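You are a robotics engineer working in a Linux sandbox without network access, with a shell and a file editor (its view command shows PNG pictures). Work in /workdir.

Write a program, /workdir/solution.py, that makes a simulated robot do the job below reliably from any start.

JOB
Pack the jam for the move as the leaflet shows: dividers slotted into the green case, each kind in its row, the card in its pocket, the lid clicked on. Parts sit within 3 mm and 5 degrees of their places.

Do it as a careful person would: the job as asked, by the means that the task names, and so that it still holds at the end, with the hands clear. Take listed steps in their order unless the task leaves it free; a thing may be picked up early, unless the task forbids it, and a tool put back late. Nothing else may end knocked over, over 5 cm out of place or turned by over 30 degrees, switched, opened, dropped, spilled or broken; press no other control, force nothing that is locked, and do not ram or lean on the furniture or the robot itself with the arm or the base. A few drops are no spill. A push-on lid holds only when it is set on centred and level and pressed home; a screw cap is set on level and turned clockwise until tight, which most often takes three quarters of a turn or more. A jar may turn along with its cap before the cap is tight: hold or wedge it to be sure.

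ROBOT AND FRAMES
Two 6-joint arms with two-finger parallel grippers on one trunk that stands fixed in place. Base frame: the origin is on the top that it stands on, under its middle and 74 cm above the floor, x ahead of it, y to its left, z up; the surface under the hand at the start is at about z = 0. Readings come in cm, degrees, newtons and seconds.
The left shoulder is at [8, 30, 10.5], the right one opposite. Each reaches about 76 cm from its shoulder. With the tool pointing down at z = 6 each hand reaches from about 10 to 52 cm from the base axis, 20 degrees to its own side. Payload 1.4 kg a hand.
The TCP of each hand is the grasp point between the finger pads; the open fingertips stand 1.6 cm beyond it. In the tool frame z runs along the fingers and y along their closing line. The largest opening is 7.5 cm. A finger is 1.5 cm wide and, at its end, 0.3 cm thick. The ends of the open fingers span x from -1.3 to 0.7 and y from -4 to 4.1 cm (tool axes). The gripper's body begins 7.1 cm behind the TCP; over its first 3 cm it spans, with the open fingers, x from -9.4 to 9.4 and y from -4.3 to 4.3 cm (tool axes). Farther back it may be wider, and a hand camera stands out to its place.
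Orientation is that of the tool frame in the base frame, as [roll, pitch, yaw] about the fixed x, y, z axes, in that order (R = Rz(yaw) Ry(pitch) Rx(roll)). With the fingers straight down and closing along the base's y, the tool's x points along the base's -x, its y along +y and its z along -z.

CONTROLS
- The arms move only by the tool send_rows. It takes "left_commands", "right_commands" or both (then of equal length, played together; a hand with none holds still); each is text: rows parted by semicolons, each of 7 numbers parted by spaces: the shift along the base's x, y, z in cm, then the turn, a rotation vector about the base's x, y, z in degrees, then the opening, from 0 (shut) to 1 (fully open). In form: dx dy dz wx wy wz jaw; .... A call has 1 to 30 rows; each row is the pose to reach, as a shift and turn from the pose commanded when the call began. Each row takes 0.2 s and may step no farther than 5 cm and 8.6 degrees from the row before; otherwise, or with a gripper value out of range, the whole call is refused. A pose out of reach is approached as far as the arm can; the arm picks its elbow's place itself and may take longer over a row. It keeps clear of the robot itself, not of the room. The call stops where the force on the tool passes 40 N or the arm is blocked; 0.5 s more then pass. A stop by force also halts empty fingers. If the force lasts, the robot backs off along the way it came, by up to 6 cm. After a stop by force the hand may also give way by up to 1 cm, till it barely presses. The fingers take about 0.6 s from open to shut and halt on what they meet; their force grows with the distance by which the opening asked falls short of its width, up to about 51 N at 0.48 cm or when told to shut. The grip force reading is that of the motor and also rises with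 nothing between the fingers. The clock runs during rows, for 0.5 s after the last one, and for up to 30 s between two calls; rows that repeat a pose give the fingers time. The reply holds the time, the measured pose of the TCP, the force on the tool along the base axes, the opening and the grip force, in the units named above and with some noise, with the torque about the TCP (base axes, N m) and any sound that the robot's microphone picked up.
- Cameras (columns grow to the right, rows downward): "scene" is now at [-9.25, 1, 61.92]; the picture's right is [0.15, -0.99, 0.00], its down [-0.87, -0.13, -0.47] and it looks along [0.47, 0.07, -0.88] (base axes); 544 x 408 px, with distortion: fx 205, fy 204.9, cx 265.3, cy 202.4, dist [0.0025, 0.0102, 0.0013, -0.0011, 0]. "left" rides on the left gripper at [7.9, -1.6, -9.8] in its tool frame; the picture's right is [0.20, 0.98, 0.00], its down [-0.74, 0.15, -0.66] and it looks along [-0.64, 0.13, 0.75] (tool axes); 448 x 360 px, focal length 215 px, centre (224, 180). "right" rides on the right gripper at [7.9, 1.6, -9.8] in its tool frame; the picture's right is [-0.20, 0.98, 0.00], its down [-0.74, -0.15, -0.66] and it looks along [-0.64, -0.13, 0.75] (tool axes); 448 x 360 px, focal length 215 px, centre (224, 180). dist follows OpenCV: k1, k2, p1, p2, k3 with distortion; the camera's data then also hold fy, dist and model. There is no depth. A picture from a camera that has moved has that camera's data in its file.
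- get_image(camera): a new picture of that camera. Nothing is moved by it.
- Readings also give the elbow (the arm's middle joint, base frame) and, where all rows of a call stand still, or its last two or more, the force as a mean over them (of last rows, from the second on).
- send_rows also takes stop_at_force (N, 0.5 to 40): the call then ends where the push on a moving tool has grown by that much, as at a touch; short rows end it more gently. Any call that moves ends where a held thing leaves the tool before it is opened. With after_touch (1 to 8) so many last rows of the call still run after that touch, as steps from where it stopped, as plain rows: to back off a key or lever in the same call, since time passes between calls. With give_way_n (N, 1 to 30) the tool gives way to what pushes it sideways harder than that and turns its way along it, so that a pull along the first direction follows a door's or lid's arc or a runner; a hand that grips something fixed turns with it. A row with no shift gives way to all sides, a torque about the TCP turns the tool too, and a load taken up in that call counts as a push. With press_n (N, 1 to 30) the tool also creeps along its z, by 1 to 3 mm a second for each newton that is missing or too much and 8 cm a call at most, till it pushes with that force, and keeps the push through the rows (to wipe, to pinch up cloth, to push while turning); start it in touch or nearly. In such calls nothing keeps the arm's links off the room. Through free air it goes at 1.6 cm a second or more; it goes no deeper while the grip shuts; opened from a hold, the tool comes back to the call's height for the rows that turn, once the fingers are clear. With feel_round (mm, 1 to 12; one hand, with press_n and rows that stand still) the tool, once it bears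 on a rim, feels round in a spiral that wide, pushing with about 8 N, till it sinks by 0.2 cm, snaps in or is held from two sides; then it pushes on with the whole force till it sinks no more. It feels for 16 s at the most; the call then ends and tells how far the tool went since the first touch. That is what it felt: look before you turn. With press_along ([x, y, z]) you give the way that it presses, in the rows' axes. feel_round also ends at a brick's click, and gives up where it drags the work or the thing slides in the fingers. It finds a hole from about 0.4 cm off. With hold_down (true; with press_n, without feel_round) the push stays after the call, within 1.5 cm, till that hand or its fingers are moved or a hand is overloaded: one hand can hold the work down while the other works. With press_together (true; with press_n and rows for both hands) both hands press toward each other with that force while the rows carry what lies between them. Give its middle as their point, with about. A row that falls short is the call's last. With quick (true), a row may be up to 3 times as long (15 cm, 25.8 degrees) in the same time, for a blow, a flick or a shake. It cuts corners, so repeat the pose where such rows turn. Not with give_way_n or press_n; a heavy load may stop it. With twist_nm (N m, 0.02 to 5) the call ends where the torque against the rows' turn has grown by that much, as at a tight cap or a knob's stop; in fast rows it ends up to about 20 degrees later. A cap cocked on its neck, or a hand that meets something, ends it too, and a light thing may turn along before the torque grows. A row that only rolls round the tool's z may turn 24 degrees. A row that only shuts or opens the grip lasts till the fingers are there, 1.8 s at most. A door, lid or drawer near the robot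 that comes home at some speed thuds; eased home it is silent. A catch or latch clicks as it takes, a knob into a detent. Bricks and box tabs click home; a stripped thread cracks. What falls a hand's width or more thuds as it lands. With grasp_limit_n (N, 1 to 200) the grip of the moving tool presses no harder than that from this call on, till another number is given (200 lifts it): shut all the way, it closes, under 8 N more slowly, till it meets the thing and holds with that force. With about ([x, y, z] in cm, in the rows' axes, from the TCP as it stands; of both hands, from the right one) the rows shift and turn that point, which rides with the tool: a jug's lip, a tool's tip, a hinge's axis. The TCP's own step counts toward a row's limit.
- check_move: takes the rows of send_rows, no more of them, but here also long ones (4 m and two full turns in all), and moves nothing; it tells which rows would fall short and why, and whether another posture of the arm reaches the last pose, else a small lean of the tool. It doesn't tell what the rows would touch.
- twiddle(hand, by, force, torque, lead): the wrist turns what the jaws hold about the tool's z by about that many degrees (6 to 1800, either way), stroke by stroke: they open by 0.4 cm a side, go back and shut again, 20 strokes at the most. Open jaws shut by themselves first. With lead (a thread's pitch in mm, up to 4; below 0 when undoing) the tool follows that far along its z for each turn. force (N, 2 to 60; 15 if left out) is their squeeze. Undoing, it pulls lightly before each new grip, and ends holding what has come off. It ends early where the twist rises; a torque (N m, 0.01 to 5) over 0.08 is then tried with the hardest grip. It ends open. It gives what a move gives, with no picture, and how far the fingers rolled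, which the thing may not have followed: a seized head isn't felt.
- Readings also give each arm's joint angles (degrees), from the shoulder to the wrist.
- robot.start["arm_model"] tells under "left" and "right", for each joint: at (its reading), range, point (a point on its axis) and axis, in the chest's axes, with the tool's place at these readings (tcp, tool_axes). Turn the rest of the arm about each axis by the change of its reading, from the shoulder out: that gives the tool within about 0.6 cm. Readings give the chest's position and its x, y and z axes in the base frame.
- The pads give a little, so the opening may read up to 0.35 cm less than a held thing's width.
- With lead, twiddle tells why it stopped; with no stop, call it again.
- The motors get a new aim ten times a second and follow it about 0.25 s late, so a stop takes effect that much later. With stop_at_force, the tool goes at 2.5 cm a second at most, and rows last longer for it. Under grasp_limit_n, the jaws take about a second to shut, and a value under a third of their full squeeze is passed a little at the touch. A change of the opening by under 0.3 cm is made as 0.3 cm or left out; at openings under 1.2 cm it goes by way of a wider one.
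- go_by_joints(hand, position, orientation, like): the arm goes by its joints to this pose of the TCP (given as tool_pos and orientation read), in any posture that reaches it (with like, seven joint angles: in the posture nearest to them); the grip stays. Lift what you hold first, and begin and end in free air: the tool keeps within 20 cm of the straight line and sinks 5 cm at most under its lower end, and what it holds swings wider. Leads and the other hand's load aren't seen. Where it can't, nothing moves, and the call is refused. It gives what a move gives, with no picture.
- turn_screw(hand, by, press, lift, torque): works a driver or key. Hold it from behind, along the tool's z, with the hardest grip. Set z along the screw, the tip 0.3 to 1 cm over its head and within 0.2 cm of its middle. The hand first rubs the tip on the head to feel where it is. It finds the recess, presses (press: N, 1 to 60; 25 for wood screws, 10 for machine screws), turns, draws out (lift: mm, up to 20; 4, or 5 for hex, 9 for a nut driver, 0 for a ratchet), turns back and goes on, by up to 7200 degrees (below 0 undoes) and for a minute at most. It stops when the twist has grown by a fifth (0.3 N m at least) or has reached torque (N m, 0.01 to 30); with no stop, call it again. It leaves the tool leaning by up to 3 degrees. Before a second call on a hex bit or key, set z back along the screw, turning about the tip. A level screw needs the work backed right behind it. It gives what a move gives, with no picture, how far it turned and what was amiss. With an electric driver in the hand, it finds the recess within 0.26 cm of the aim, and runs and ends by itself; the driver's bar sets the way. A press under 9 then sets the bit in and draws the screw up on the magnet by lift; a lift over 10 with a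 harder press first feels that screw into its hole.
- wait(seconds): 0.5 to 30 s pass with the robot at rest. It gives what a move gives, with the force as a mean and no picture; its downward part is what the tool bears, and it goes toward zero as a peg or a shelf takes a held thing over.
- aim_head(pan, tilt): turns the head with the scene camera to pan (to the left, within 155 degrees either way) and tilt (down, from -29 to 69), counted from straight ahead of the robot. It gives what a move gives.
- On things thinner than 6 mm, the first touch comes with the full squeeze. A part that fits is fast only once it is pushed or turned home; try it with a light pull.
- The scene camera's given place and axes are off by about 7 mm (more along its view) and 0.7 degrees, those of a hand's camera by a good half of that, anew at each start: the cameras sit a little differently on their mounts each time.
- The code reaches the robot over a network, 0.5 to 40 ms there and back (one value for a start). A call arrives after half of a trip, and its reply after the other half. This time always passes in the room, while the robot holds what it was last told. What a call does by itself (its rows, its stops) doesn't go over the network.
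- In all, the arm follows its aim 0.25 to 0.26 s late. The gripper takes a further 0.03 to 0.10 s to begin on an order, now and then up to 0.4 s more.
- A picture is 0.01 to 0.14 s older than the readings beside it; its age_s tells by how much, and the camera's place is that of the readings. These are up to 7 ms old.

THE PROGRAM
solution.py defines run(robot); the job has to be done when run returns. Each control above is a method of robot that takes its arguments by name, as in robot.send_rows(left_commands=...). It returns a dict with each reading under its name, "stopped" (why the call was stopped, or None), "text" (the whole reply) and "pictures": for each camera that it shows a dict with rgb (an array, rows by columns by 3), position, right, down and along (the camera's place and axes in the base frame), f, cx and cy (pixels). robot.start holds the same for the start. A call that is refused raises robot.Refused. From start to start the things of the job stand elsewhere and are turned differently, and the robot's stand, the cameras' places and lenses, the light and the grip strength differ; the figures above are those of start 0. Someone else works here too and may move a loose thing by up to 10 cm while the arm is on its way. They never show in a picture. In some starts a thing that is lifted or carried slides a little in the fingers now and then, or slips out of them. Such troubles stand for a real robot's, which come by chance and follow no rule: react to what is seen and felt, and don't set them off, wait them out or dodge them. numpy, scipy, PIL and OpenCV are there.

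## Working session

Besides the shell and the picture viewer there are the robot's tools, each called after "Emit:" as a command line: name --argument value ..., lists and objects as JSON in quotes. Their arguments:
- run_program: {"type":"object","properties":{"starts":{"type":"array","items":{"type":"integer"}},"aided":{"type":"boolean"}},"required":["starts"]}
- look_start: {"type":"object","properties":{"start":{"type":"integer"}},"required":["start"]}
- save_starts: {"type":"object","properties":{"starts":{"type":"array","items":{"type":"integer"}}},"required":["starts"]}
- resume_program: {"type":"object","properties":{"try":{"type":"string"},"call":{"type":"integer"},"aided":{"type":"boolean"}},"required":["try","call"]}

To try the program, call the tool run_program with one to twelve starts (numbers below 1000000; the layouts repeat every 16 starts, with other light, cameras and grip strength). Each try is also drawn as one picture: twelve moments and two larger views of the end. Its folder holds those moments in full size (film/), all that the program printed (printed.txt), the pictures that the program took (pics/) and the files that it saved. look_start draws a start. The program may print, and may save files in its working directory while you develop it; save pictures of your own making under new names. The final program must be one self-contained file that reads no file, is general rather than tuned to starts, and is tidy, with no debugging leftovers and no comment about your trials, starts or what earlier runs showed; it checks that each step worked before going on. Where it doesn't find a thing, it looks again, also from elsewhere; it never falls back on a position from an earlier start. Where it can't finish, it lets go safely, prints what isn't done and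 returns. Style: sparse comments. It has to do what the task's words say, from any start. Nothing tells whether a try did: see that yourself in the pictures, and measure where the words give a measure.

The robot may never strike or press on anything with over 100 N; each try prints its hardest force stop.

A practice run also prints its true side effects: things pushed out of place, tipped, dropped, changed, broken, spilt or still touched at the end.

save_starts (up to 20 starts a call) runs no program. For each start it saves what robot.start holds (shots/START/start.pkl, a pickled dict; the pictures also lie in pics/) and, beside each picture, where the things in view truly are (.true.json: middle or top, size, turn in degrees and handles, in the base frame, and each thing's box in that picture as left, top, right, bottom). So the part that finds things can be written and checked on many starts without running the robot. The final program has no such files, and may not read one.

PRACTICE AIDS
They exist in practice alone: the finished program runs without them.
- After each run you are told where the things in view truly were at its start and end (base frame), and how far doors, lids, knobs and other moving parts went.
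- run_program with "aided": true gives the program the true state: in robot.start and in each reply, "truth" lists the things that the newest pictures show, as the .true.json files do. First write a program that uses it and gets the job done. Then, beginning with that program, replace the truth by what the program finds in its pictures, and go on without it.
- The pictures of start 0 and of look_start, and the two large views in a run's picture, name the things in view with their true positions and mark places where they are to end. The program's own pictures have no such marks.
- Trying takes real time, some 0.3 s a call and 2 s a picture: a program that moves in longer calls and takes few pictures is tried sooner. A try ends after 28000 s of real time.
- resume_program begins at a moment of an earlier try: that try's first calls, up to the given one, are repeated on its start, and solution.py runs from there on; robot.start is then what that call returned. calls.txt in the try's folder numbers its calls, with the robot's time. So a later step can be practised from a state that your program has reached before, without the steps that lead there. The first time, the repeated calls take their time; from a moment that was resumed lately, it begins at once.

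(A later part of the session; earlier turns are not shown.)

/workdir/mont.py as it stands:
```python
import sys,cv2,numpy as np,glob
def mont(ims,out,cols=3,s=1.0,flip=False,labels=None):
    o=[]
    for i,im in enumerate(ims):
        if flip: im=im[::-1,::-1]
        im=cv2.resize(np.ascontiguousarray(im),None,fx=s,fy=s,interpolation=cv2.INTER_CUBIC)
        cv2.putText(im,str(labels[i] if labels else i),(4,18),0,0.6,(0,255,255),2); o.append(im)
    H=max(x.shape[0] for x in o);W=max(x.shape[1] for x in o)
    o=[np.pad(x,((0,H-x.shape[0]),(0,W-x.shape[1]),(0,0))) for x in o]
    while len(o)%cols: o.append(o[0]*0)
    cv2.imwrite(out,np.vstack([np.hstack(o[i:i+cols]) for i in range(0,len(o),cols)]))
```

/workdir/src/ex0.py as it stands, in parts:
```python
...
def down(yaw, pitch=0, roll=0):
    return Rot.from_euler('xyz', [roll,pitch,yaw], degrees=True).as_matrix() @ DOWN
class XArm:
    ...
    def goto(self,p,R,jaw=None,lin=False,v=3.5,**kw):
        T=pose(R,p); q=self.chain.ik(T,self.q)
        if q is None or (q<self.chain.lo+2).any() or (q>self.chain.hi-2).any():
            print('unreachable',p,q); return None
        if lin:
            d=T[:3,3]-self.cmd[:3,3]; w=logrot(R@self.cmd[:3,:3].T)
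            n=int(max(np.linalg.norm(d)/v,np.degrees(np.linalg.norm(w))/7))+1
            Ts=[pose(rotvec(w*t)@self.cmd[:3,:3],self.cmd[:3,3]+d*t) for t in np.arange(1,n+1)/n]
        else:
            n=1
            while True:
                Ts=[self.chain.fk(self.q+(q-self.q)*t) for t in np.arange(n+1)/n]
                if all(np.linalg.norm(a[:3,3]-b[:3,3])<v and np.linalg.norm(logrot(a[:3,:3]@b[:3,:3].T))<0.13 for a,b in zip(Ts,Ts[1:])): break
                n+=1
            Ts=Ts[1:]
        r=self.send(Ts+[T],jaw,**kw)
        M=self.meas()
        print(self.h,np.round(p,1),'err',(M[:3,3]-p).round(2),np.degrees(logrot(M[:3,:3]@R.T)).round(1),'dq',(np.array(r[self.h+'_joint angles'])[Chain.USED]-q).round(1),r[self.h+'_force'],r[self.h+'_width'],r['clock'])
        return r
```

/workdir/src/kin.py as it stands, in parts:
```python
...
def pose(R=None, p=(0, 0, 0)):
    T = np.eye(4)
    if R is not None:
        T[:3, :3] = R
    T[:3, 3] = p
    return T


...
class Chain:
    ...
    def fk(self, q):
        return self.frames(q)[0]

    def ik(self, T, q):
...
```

View /workdir/v/a.png

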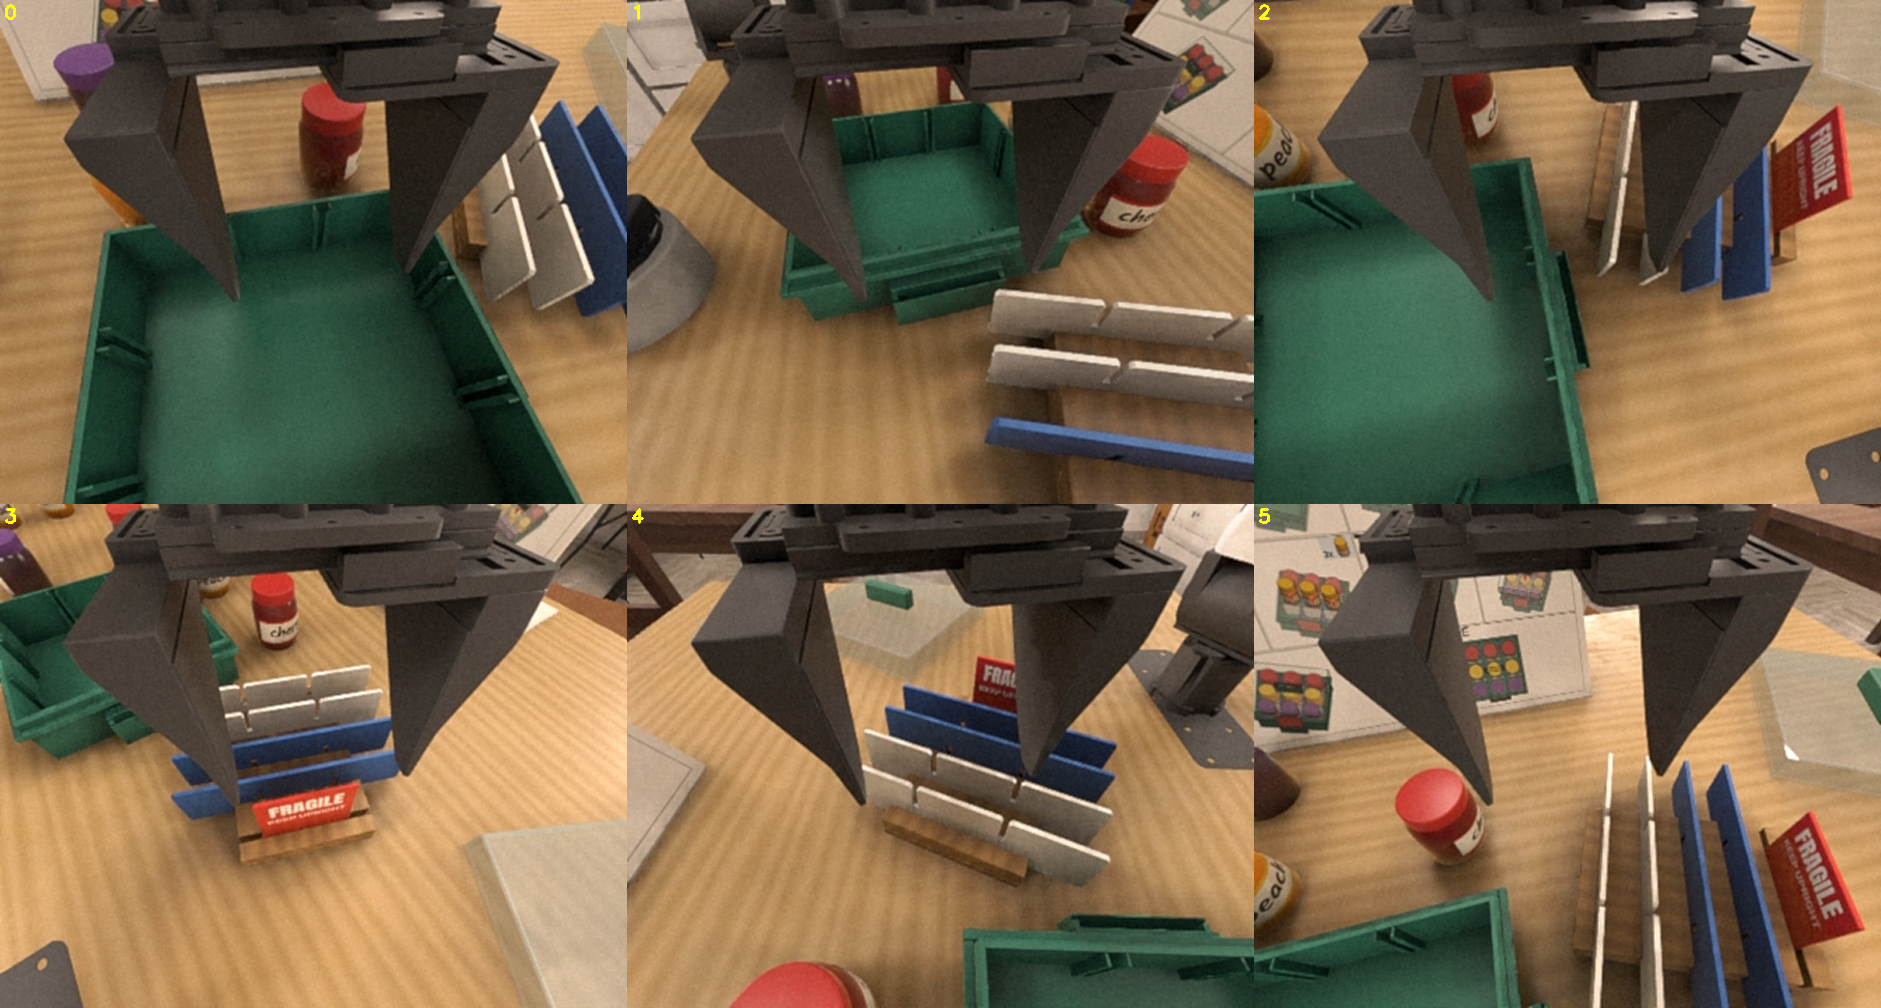

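View /workdir/v/b.png

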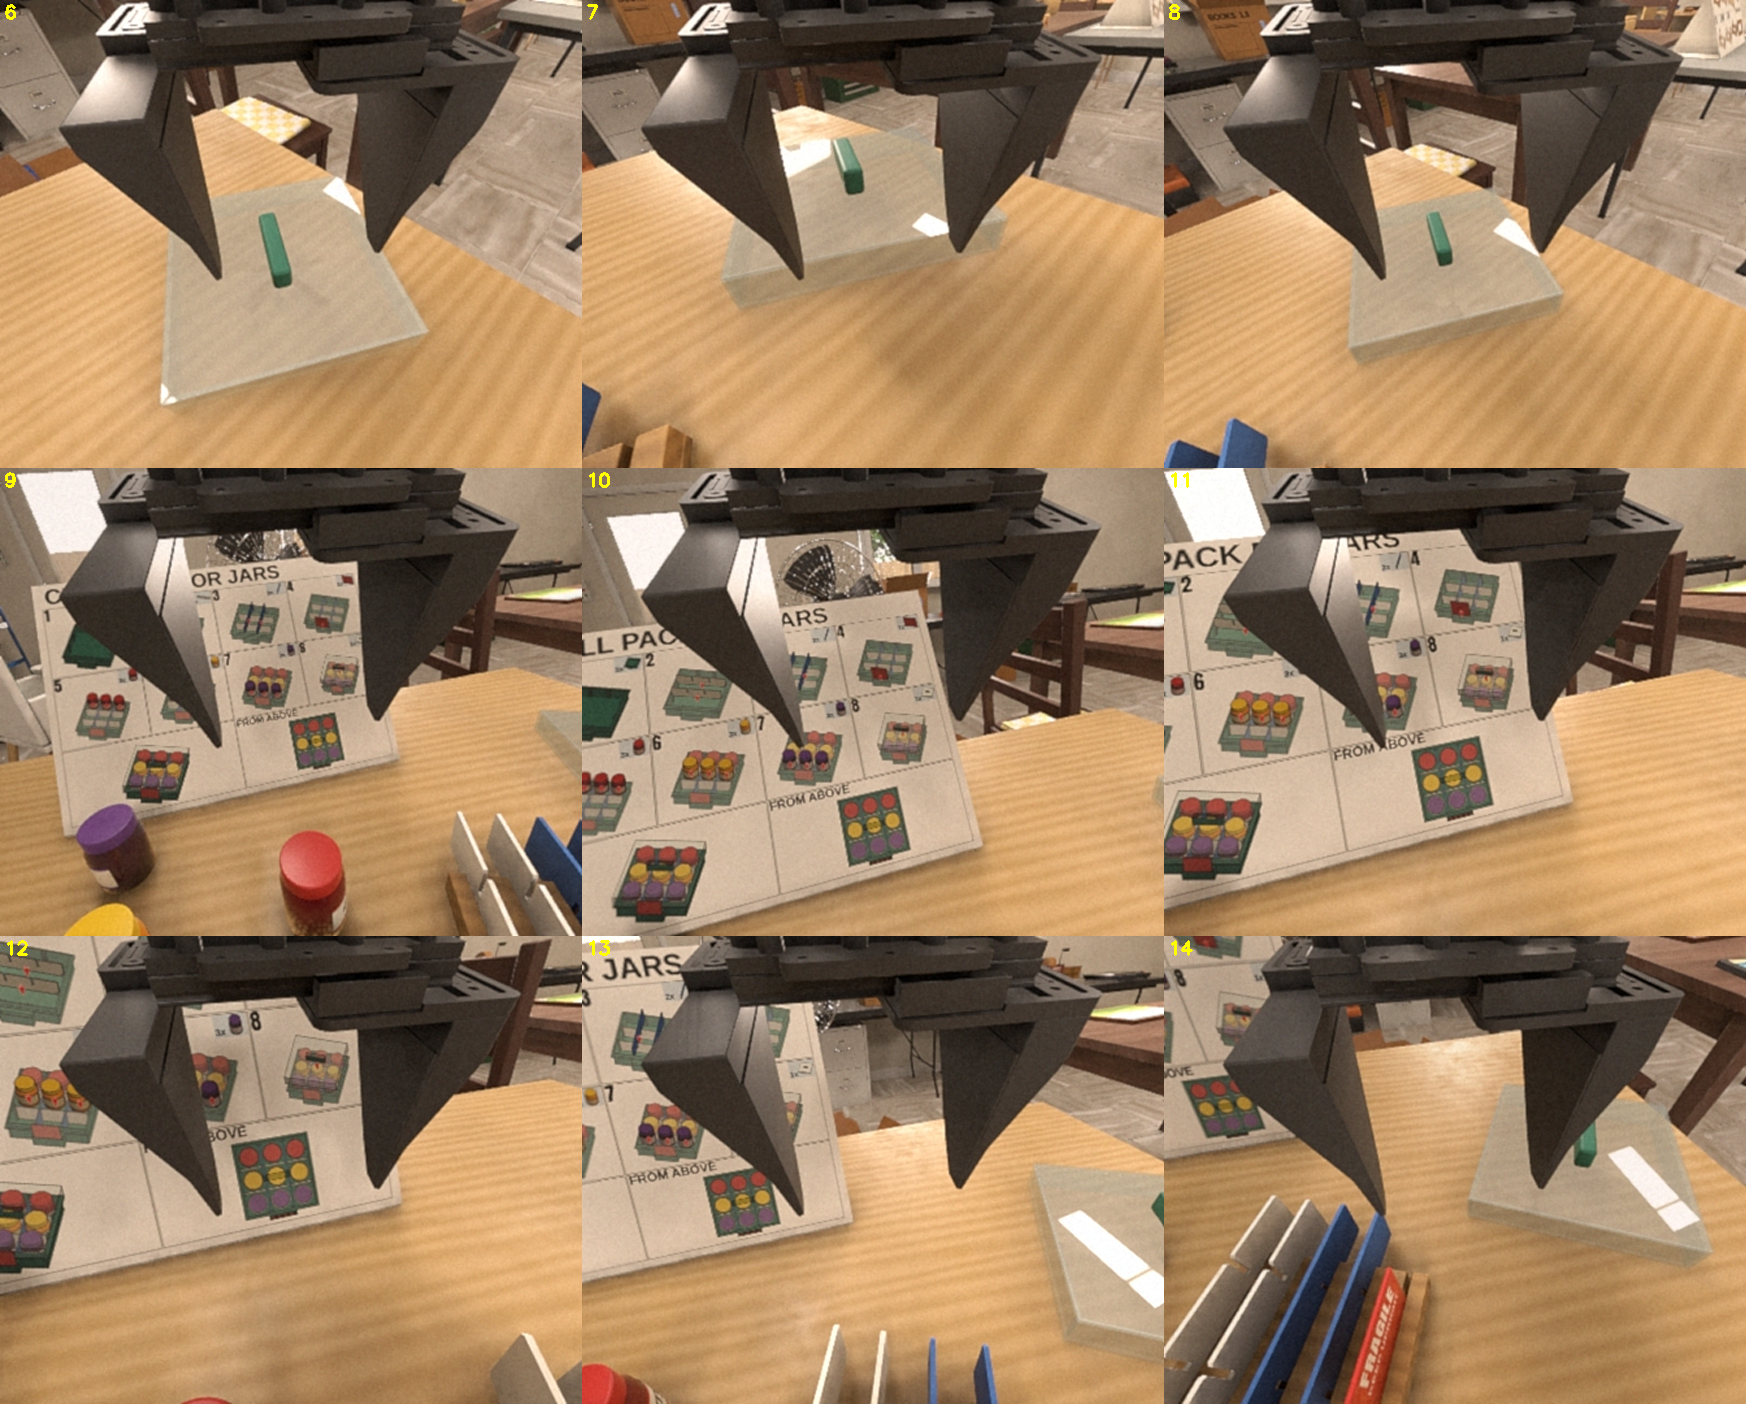

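```bash
cd /workdir; python3 -c "
from mont import *; import pickle
log=pickle.load(open('runs/004_start6/log.pkl','rb'))
ims=[l[1]['rgb'][::-1,::-1,::-1] for l in log]
g=lambda x:(255*(x/255.)**0.6).astype(np.uint8)
mont([g(ims[0][120:360,30:230]),g(ims[0][120:360,220:420]),g(ims[1][60:240,100:340]),g(ims[2][100:300,140:340])],'v/a.png',2,3.6)
mont(ims[14:24],'v/b.png',4,1.0,False,list(range(14,24)))
print([t for t in log[-1][3] if 'leaf' in t['name']], [t for t in log[10][3] if 'leaf' in t['name']])
"
```

```text
[] []
```

View /workdir/v/a.png

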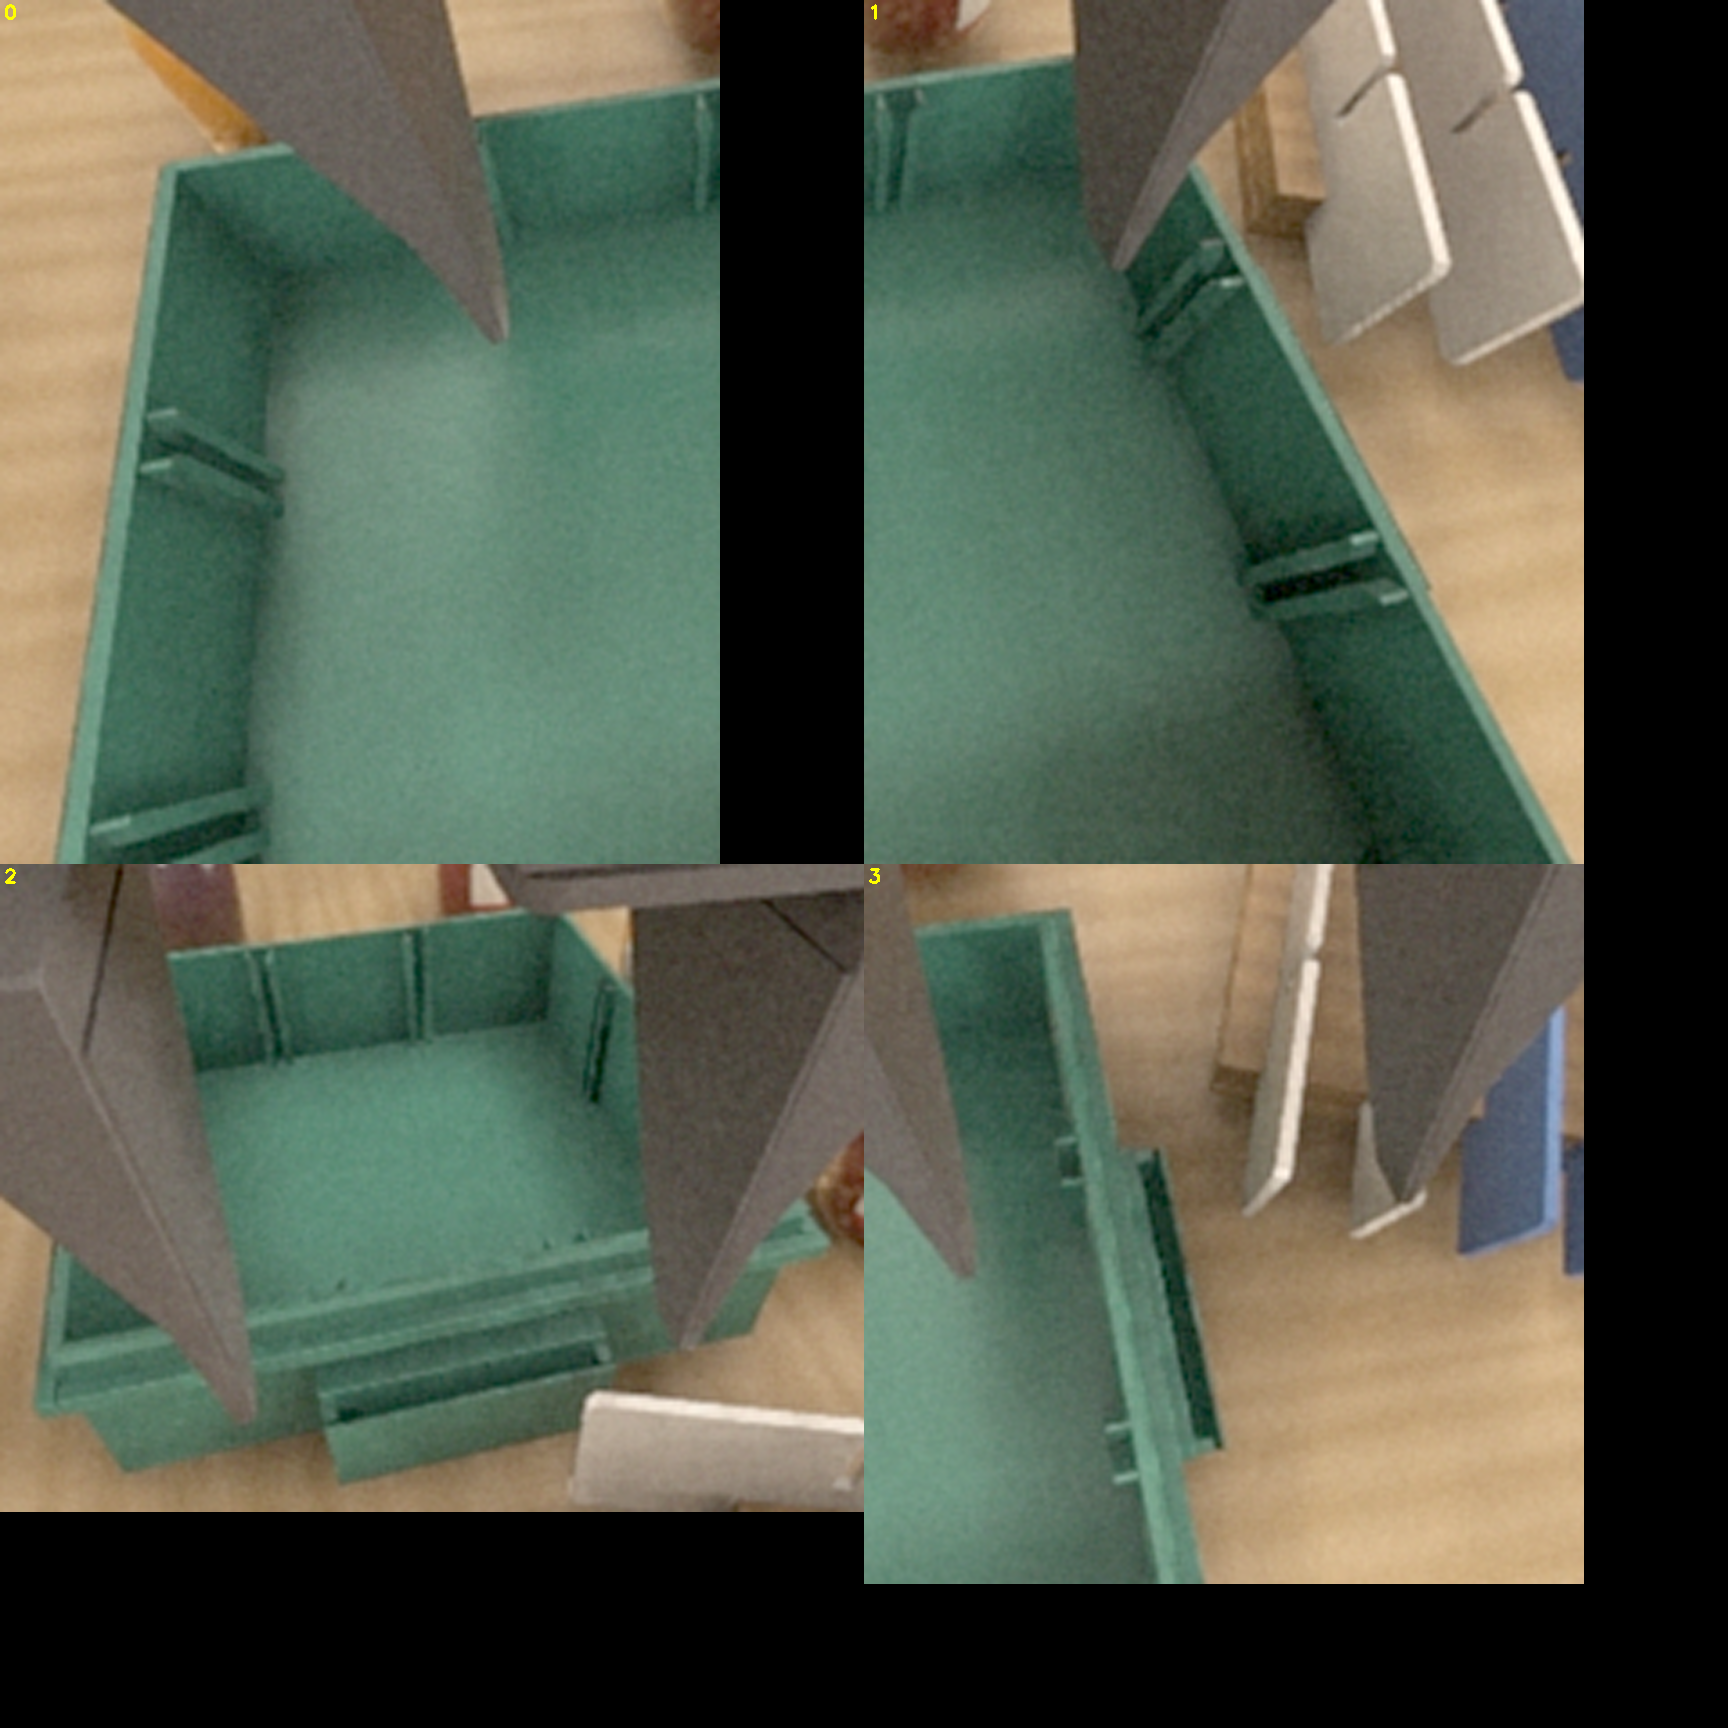

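View /workdir/v/b.png

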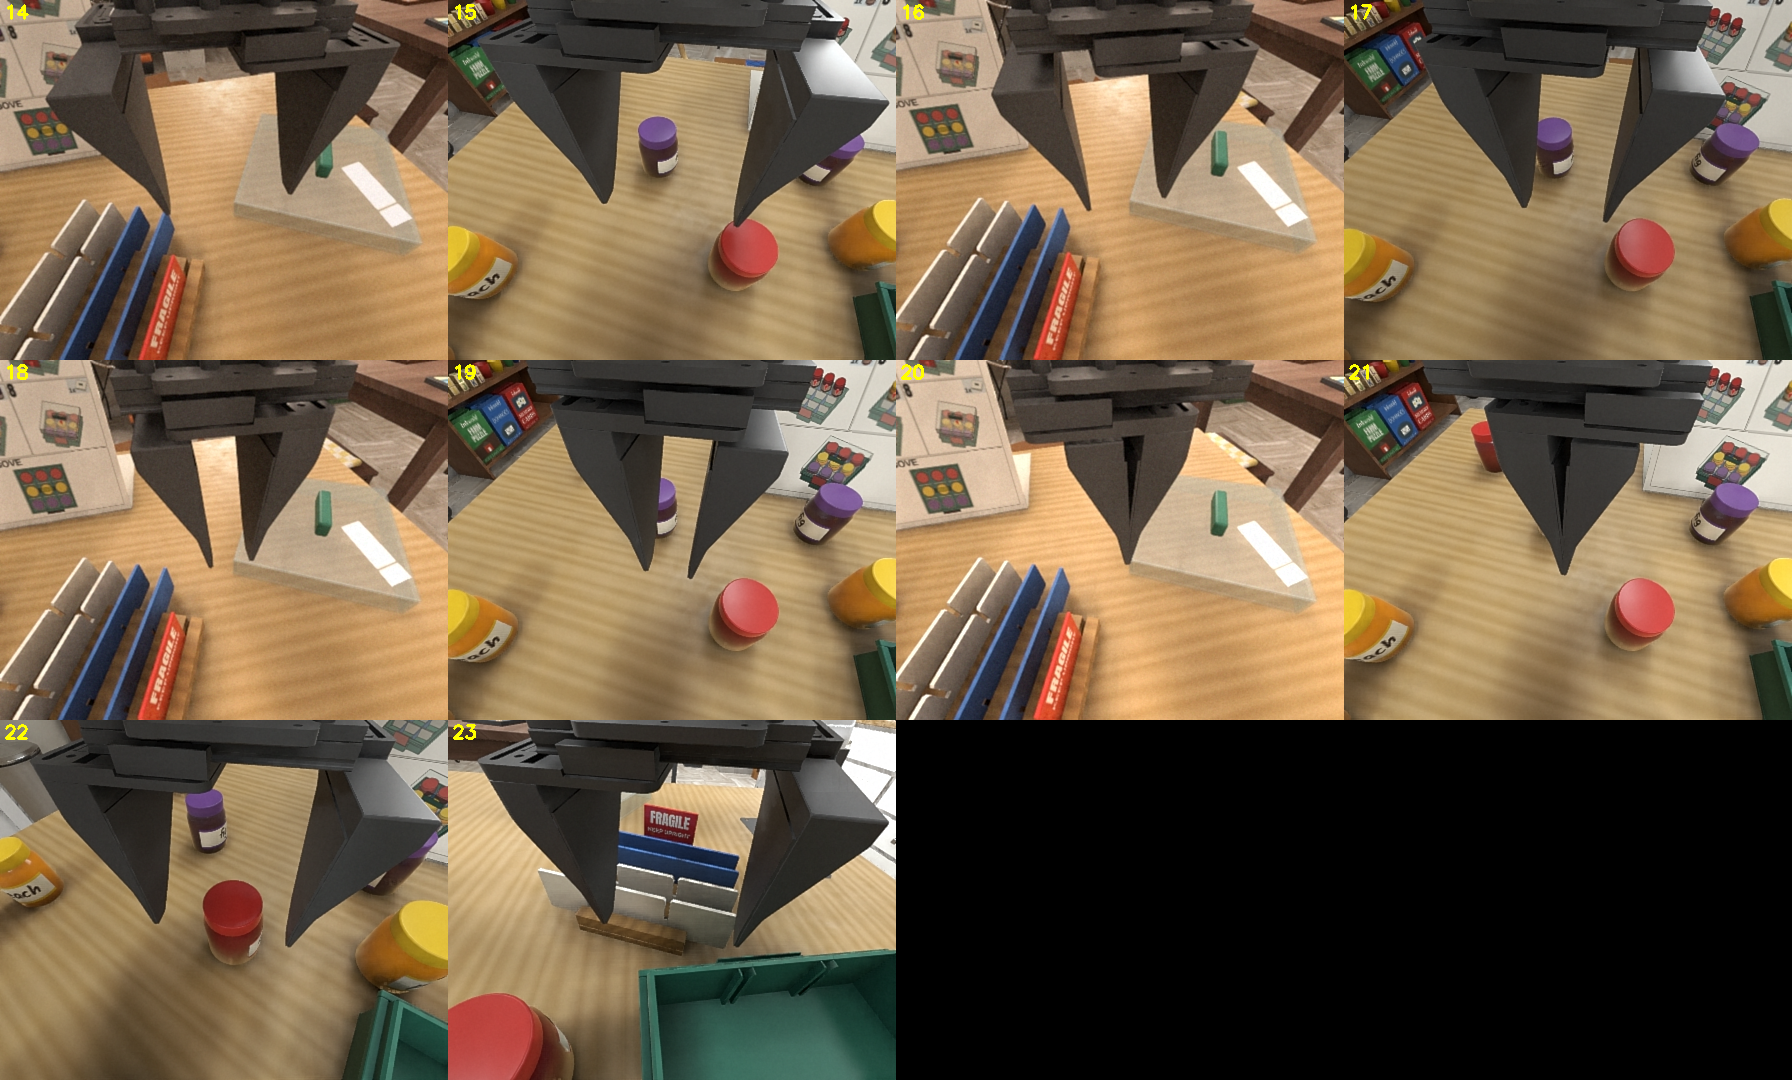

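```bash
cd /workdir; cat > src/ex2.py <<'E'
import time
def run(robot):
    t0=time.time()
    L,R=XArm(robot,'left'),XArm(robot,'right'); log=[]
    tr=robot.start['truth']; case=[t for t in tr if t['name']=='jam case'][0]; c=np.array(case['centre'])
    def shot(a,tag,cam=None):
        cam=cam or a.h
        r=robot.get_image(camera=cam); log.append(dict(hand=a.h,cam=cam,tag=tag,pic=r['pictures'][cam],r={k:v for k,v in a.r.items() if k not in('pictures','truth')},q=a.q.copy(),truth=r.get('truth')))
    A,B=(L,R) if c[1]>0 else (R,L); sg=1 if c[1]>0 else -1
    B.goto([6,-58*sg,15],down(-90*sg))
    for j in (1,0.5,0.2,0):
        B.goto([22,-42*sg,12],down(-30*sg),j); shot(B,'finger')
        A.goto([22,42*sg,12],down(30*sg),j); shot(A,'finger')
    shot(A,'scene','scene')
    rng=np.random.default_rng(1); n=0
    while n<26:
        yaw=rng.uniform(-130,130)-35*sg; Rm=down(yaw,rng.uniform(-25,25),rng.uniform(-15,15))
        d=rng.uniform(-3,9); z=rng.uniform(11,16)
        p=np.r_[c[:2]-d*np.array([np.cos(np.radians(yaw)),np.sin(np.radians(yaw))])+rng.normal(0,3,2),z]
        q=A.chain.ik(pose(Rm,p),A.chain.q0)
        if q is None or (q<A.chain.lo+5).any() or (q>A.chain.hi-5).any(): continue
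        if min(A.chain.fk(A.q+(q-A.q)*t)[2,3] for t in np.linspace(0,1,10))<10.8: continue
        if A.goto(p,Rm,0) is None: continue
        shot(A,'case'); n+=1
        if n%6==0: shot(A,'scene','scene')
    A.goto([c[0]-5,c[1],11.5],down(0),0); q0=A.q.copy()
    for d in [0,1,2,3,2.5,2,1.5,1,0,-1,-2,-1.5,-1,-0.5,0,1]:
        q=q0+d*np.array([1,.7,-.7,-1,1,1]); T=A.chain.fk(q); A.goto(T[:3,3],T[:3,:3]); shot(A,'play')
    pickle.dump(dict(log=log,start=robot.start),open('log.pkl','wb'))
    print('real',time.time()-t0)
E
cat src/kin.py src/ex0.py src/ex2.py | sed 's/^        print(self.h,np.round/        0 and print(self.h,np.round/' > solution.py
```

```text
(no output)
```

Emit:
run_program --starts '[5,0,7,9]' --aided true

```text
start 5: the program ran to its end; ended at 106 s after 107 calls; force stops 0; side effects: none; picture: runs/005_start5/film.png
truly, at the start (base frame, cm): jam case middle [24.5, -16.1, 2.6], turned -72.0 degrees; white divider middle [31.9, -34.1, 3.0], turned 170.0 degrees; blue divider middle [30.9, -40.0, 3.0], turned 170.0 degrees; white divider middle [31.4, -37.0, 3.0], turned 170.0 degrees; blue divider middle [30.4, -42.9, 3.0], turned 170.0 degrees; cherry jam jar middle [38.6, 30.6, 3.4], turned 168.0 degrees; cherry jam jar middle [35.4, 9.0, 3.4], turned 51.0 degrees; cherry jam jar middle [48.1, 17.7, 3.4], turned -122.0 degrees; peach jam jar middle [9.0, 11.8, 3.4], turned 18.0 degrees; peach jam jar middle [32.9, 1.1, 3.4], turned -75.0 degrees; peach jam jar middle [34.3, 21.9, 3.4], turned 45.0 degrees; fig jam jar middle [44.4, -1.5, 3.4], turned 108.0 degrees; fig jam jar middle [44.7, -24.3, 3.4], turned 134.0 degrees; fig jam jar middle [44.8, -11.4, 3.4], turned 54.0 degrees; clear lid middle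 [34.8, -63.2, 2.8], turned 178.0 degrees; slotted block middle [30.9, -40.0, 1.1], turned -100.0 degrees
truly, at the end (base frame, cm): jam case middle [24.5, -16.1, 2.6], turned -72.0 degrees; white divider middle [31.9, -34.1, 3.0], turned 170.0 degrees; blue divider middle [30.9, -40.0, 3.0], turned 170.0 degrees; white divider middle [31.4, -37.0, 3.0], turned 170.0 degrees; blue divider middle [30.4, -42.9, 3.0], turned 170.0 degrees; fragile card middle [29.9, -45.9, 4.2], turned 170.0 degrees; cherry jam jar middle [38.6, 30.6, 3.4], turned 168.0 degrees; cherry jam jar middle [35.4, 9.0, 3.4], turned 51.0 degrees; cherry jam jar middle [48.1, 17.7, 3.4], turned -122.0 degrees; peach jam jar middle [9.0, 11.8, 3.4], turned 18.0 degrees; peach jam jar middle [32.9, 1.1, 3.4], turned -75.0 degrees; peach jam jar middle [34.3, 21.9, 3.4], turned 45.0 degrees; fig jam jar middle [44.4, -1.5, 3.4], turned 108.0 degrees; fig jam jar middle [44.7, -24.3, 3.4], turned 134.0 degrees; fig jam jar middle [44.8, -11.4, 3.4], turned 54.0 degrees; clear lid middle [34.8, -63.2, 2.8], turned 178.0 degrees
unreachable [ 29.06284438 -23.88952696  12.22776134] [ 37.99532237  -7.51514287 117.44459205  77.16279018 108.67309582
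 256.86545013]
unreachable [ 28.22444653 -15.197941    12.544841  ] [ 47.46932175  -3.26912671 109.21797922  77.27416663  97.90716009
 249.58979942]
real 80.96745276451111

start 0: the program ran to its end; ended at 106 s after 107 calls; force stops 0; side effects: none; picture: runs/005_start0/film.png
truly, at the start (base frame, cm): jam case middle [27.1, 15.1, 2.6], turned -90.0 degrees; white divider middle [36.7, -4.5, 3.0], turned 155.0 degrees; blue divider middle [34.2, -9.9, 3.0], turned 155.0 degrees; white divider middle [35.4, -7.2, 3.0], turned 155.0 degrees; blue divider middle [32.9, -12.7, 3.0], turned 155.0 degrees; fragile card middle [31.6, -15.4, 4.2], turned 155.0 degrees; cherry jam jar middle [24.1, 32.4, 3.4], turned -98.0 degrees; cherry jam jar middle [43.3, 37.4, 3.4], turned 53.0 degrees; peach jam jar middle [34.2, 34.0, 3.4], turned -115.0 degrees; peach jam jar middle [14.2, 47.1, 3.4], turned -55.0 degrees; peach jam jar middle [34.7, 46.8, 3.4], turned -75.0 degrees; fig jam jar middle [0.3, 18.0, 3.4], turned -115.0 degrees; fig jam jar middle [25.7, 54.9, 3.4], turned 25.0 degrees; fig jam jar middle [10.9, 9.5, 3.4], turned -38.0 degrees; clear lid middle [27.7, -33.6, 2.8], turned -169.0 degrees; slotted block middle [34.2, -9.9, 1.1], turned -115.0 degrees
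truly, at the end (base frame, cm): jam case middle [27.1, 15.1, 2.6], turned -90.0 degrees; white divider middle [36.7, -4.5, 3.0], turned 155.0 degrees; blue divider middle [34.2, -9.9, 3.0], turned 155.0 degrees; white divider middle [35.4, -7.2, 3.0], turned 155.0 degrees; blue divider middle [32.9, -12.7, 3.0], turned 155.0 degrees; fragile card middle [31.6, -15.4, 4.2], turned 155.0 degrees; cherry jam jar middle [24.1, 32.4, 3.4], turned -98.0 degrees; cherry jam jar middle [23.8, 41.5, 3.4], turned 169.0 degrees; cherry jam jar middle [43.3, 37.4, 3.4], turned 53.0 degrees; peach jam jar middle [34.2, 34.0, 3.4], turned -115.0 degrees; peach jam jar middle [34.7, 46.8, 3.4], turned -75.0 degrees; fig jam jar middle [0.3, 18.0, 3.4], turned -115.0 degrees; fig jam jar middle [25.7, 54.9, 3.4], turned 25.0 degrees; fig jam jar middle [10.9, 9.5, 3.4], turned -38.0 degrees; clear lid middle [27.7, -33.6, 2.8], turned -169.0 degrees; slotted block middle [34.2, -9.9, 1.1], turned -115.0 degrees
unreachable [26.32053419  5.47482192 12.22776134] [  33.17568479   10.42938284   99.0149273    77.25246269   71.18475749
 -255.63325912]
unreachable [27.70470047 13.94339239 12.544841  ] [  22.82721923   -2.67233018  108.65558831   77.20364515   82.07897329
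 -249.28807862]
unreachable [32.63170508  5.80957788 14.11156682] [  38.21607713    6.64062698   94.53655343   67.17757416   96.18942218
 -260.50401364]
real 84.26405644416809

start 7: the program ran to its end; ended at 110 s after 107 calls; force stops 0; side effects: none; picture: runs/005_start7/film.png
truly, at the start (base frame, cm): jam case middle [31.5, -19.3, 2.6], turned -88.0 degrees; white divider middle [33.2, -32.8, 3.0], turned -175.0 degrees; blue divider middle [33.7, -38.7, 3.0], turned -175.0 degrees; white divider middle [33.4, -35.7, 3.0], turned -175.0 degrees; blue divider middle [33.9, -41.7, 3.0], turned -175.0 degrees; fragile card middle [34.2, -44.7, 4.2], turned -175.0 degrees; cherry jam jar middle [39.0, 10.3, 3.4], turned 112.0 degrees; cherry jam jar middle [12.0, -8.1, 3.4], turned 155.0 degrees; cherry jam jar middle [62.6, 11.9, 3.4], turned 97.0 degrees; peach jam jar middle [30.0, 15.2, 3.4], turned 51.0 degrees; peach jam jar middle [14.9, 11.1, 3.4], turned 98.0 degrees; peach jam jar middle [52.2, 20.7, 3.4], turned -149.0 degrees; fig jam jar middle [23.4, 4.2, 3.4], turned -37.0 degrees; fig jam jar middle [43.2, -0.1, 3.4], turned -113.0 degrees; fig jam jar middle [39.5, 22.6, 3.4], turned -47.0 degrees; clear lid middle [15.6, -56.3, 2.8], turned -5.0 degrees
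truly, at the end (base frame, cm): jam case middle [31.5, -19.3, 2.6], turned -88.0 degrees; white divider middle [33.2, -32.8, 3.0], turned -175.0 degrees; blue divider middle [33.7, -38.7, 3.0], turned -175.0 degrees; white divider middle [33.4, -35.7, 3.0], turned -175.0 degrees; blue divider middle [33.9, -41.7, 3.0], turned -175.0 degrees; fragile card middle [34.2, -44.7, 4.2], turned -175.0 degrees; cherry jam jar middle [39.0, 10.3, 3.4], turned 112.0 degrees; cherry jam jar middle [12.0, -8.1, 3.4], turned 155.0 degrees; cherry jam jar middle [62.6, 11.9, 3.4], turned 97.0 degrees; peach jam jar middle [30.0, 15.2, 3.4], turned 51.0 degrees; peach jam jar middle [14.9, 11.1, 3.4], turned 98.0 degrees; peach jam jar middle [52.2, 20.7, 3.4], turned -149.0 degrees; fig jam jar middle [23.4, 4.2, 3.4], turned -37.0 degrees; fig jam jar middle [43.2, -0.1, 3.4], turned -113.0 degrees; fig jam jar middle [39.5, 22.6, 3.4], turned -47.0 degrees; clear lid middle [15.6, -56.3, 2.8], turned -5.0 degrees
real 83.70333290100098

start 9: the program ran to its end; ended at 120 s after 107 calls; force stops 0; side effects: none; picture: runs/005_start9/film.png
truly, at the start (base frame, cm): jam case middle [36.2, 22.2, 2.6], turned -179.0 degrees; white divider middle [32.3, 6.7, 3.0], turned 179.0 degrees; blue divider middle [32.2, 0.7, 3.0], turned 179.0 degrees; white divider middle [32.3, 3.7, 3.0], turned 179.0 degrees; blue divider middle [32.2, -2.3, 3.0], turned 179.0 degrees; fragile card middle [32.1, -5.3, 4.2], turned 179.0 degrees; cherry jam jar middle [6.7, 51.1, 3.4], turned -83.0 degrees; cherry jam jar middle [21.9, 49.2, 3.4], turned -166.0 degrees; cherry jam jar middle [29.2, 38.7, 3.4], turned 117.0 degrees; peach jam jar middle [19.8, 61.2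, 3.4], turned 120.0 degrees; peach jam jar middle [21.6, 24.6, 3.4], turned -96.0 degrees; peach jam jar middle [52.2, 51.1, 3.4], turned 56.0 degrees; fig jam jar middle [41.7, 39.2, 3.4], turned -94.0 degrees; fig jam jar middle [34.6, 47.5, 3.4], turned 158.0 degrees; fig jam jar middle [33.0, 57.9, 3.4], turned -118.0 degrees; clear lid middle [44.7, -22.8, 2.8], turned -47.0 degrees
truly, at the end (base frame, cm): jam case middle [36.2, 22.2, 2.6], turned -179.0 degrees; white divider middle [32.3, 6.7, 3.0], turned 179.0 degrees; blue divider middle [32.2, 0.7, 3.0], turned 179.0 degrees; white divider middle [32.3, 3.7, 3.0], turned 179.0 degrees; blue divider middle [32.2, -2.3, 3.0], turned 179.0 degrees; fragile card middle [32.1, -5.3, 4.2], turned 179.0 degrees; cherry jam jar middle [6.7, 51.1, 3.4], turned -83.0 degrees; cherry jam jar middle [29.2, 38.7, 3.4], turned 117.0 degrees; peach jam jar middle [19.8, 61.2, 3.4], turned 120.0 degrees; peach jam jar middle [21.6, 24.6, 3.4], turned -96.0 degrees; peach jam jar middle [52.2, 51.1, 3.4], turned 56.0 degrees; fig jam jar middle [41.7, 39.2, 3.4], turned -94.0 degrees; fig jam jar middle [34.6, 47.5, 3.4], turned 158.0 degrees; clear lid middle [44.7, -22.8, 2.8], turned -47.0 degrees; slotted block middle [32.2, 0.7, 1.1], turned -91.0 degrees; jam leaflet middle [60.8, 21.5, 13.3], turned -90.0 degrees
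unreachable [35.81347787 16.10939167 11.3117479 ] [  29.06872419   15.7405606    88.51676722   81.92695467  112.23974385
 -256.05356986]
unreachable [36.80470047 21.04339239 12.544841  ] [   4.95005142   13.73255836   90.63535548   81.10205459   83.44266828
 -267.26967244]
real 88.31130576133728
```

```bash
cd /workdir; ls runs; df -h . | tail -1
```

```text
002_start6
003_start6
004_start6
005_start0
005_start5
005_start7
005_start9
/dev/vda        252G  1.6G   80G   2% /
```

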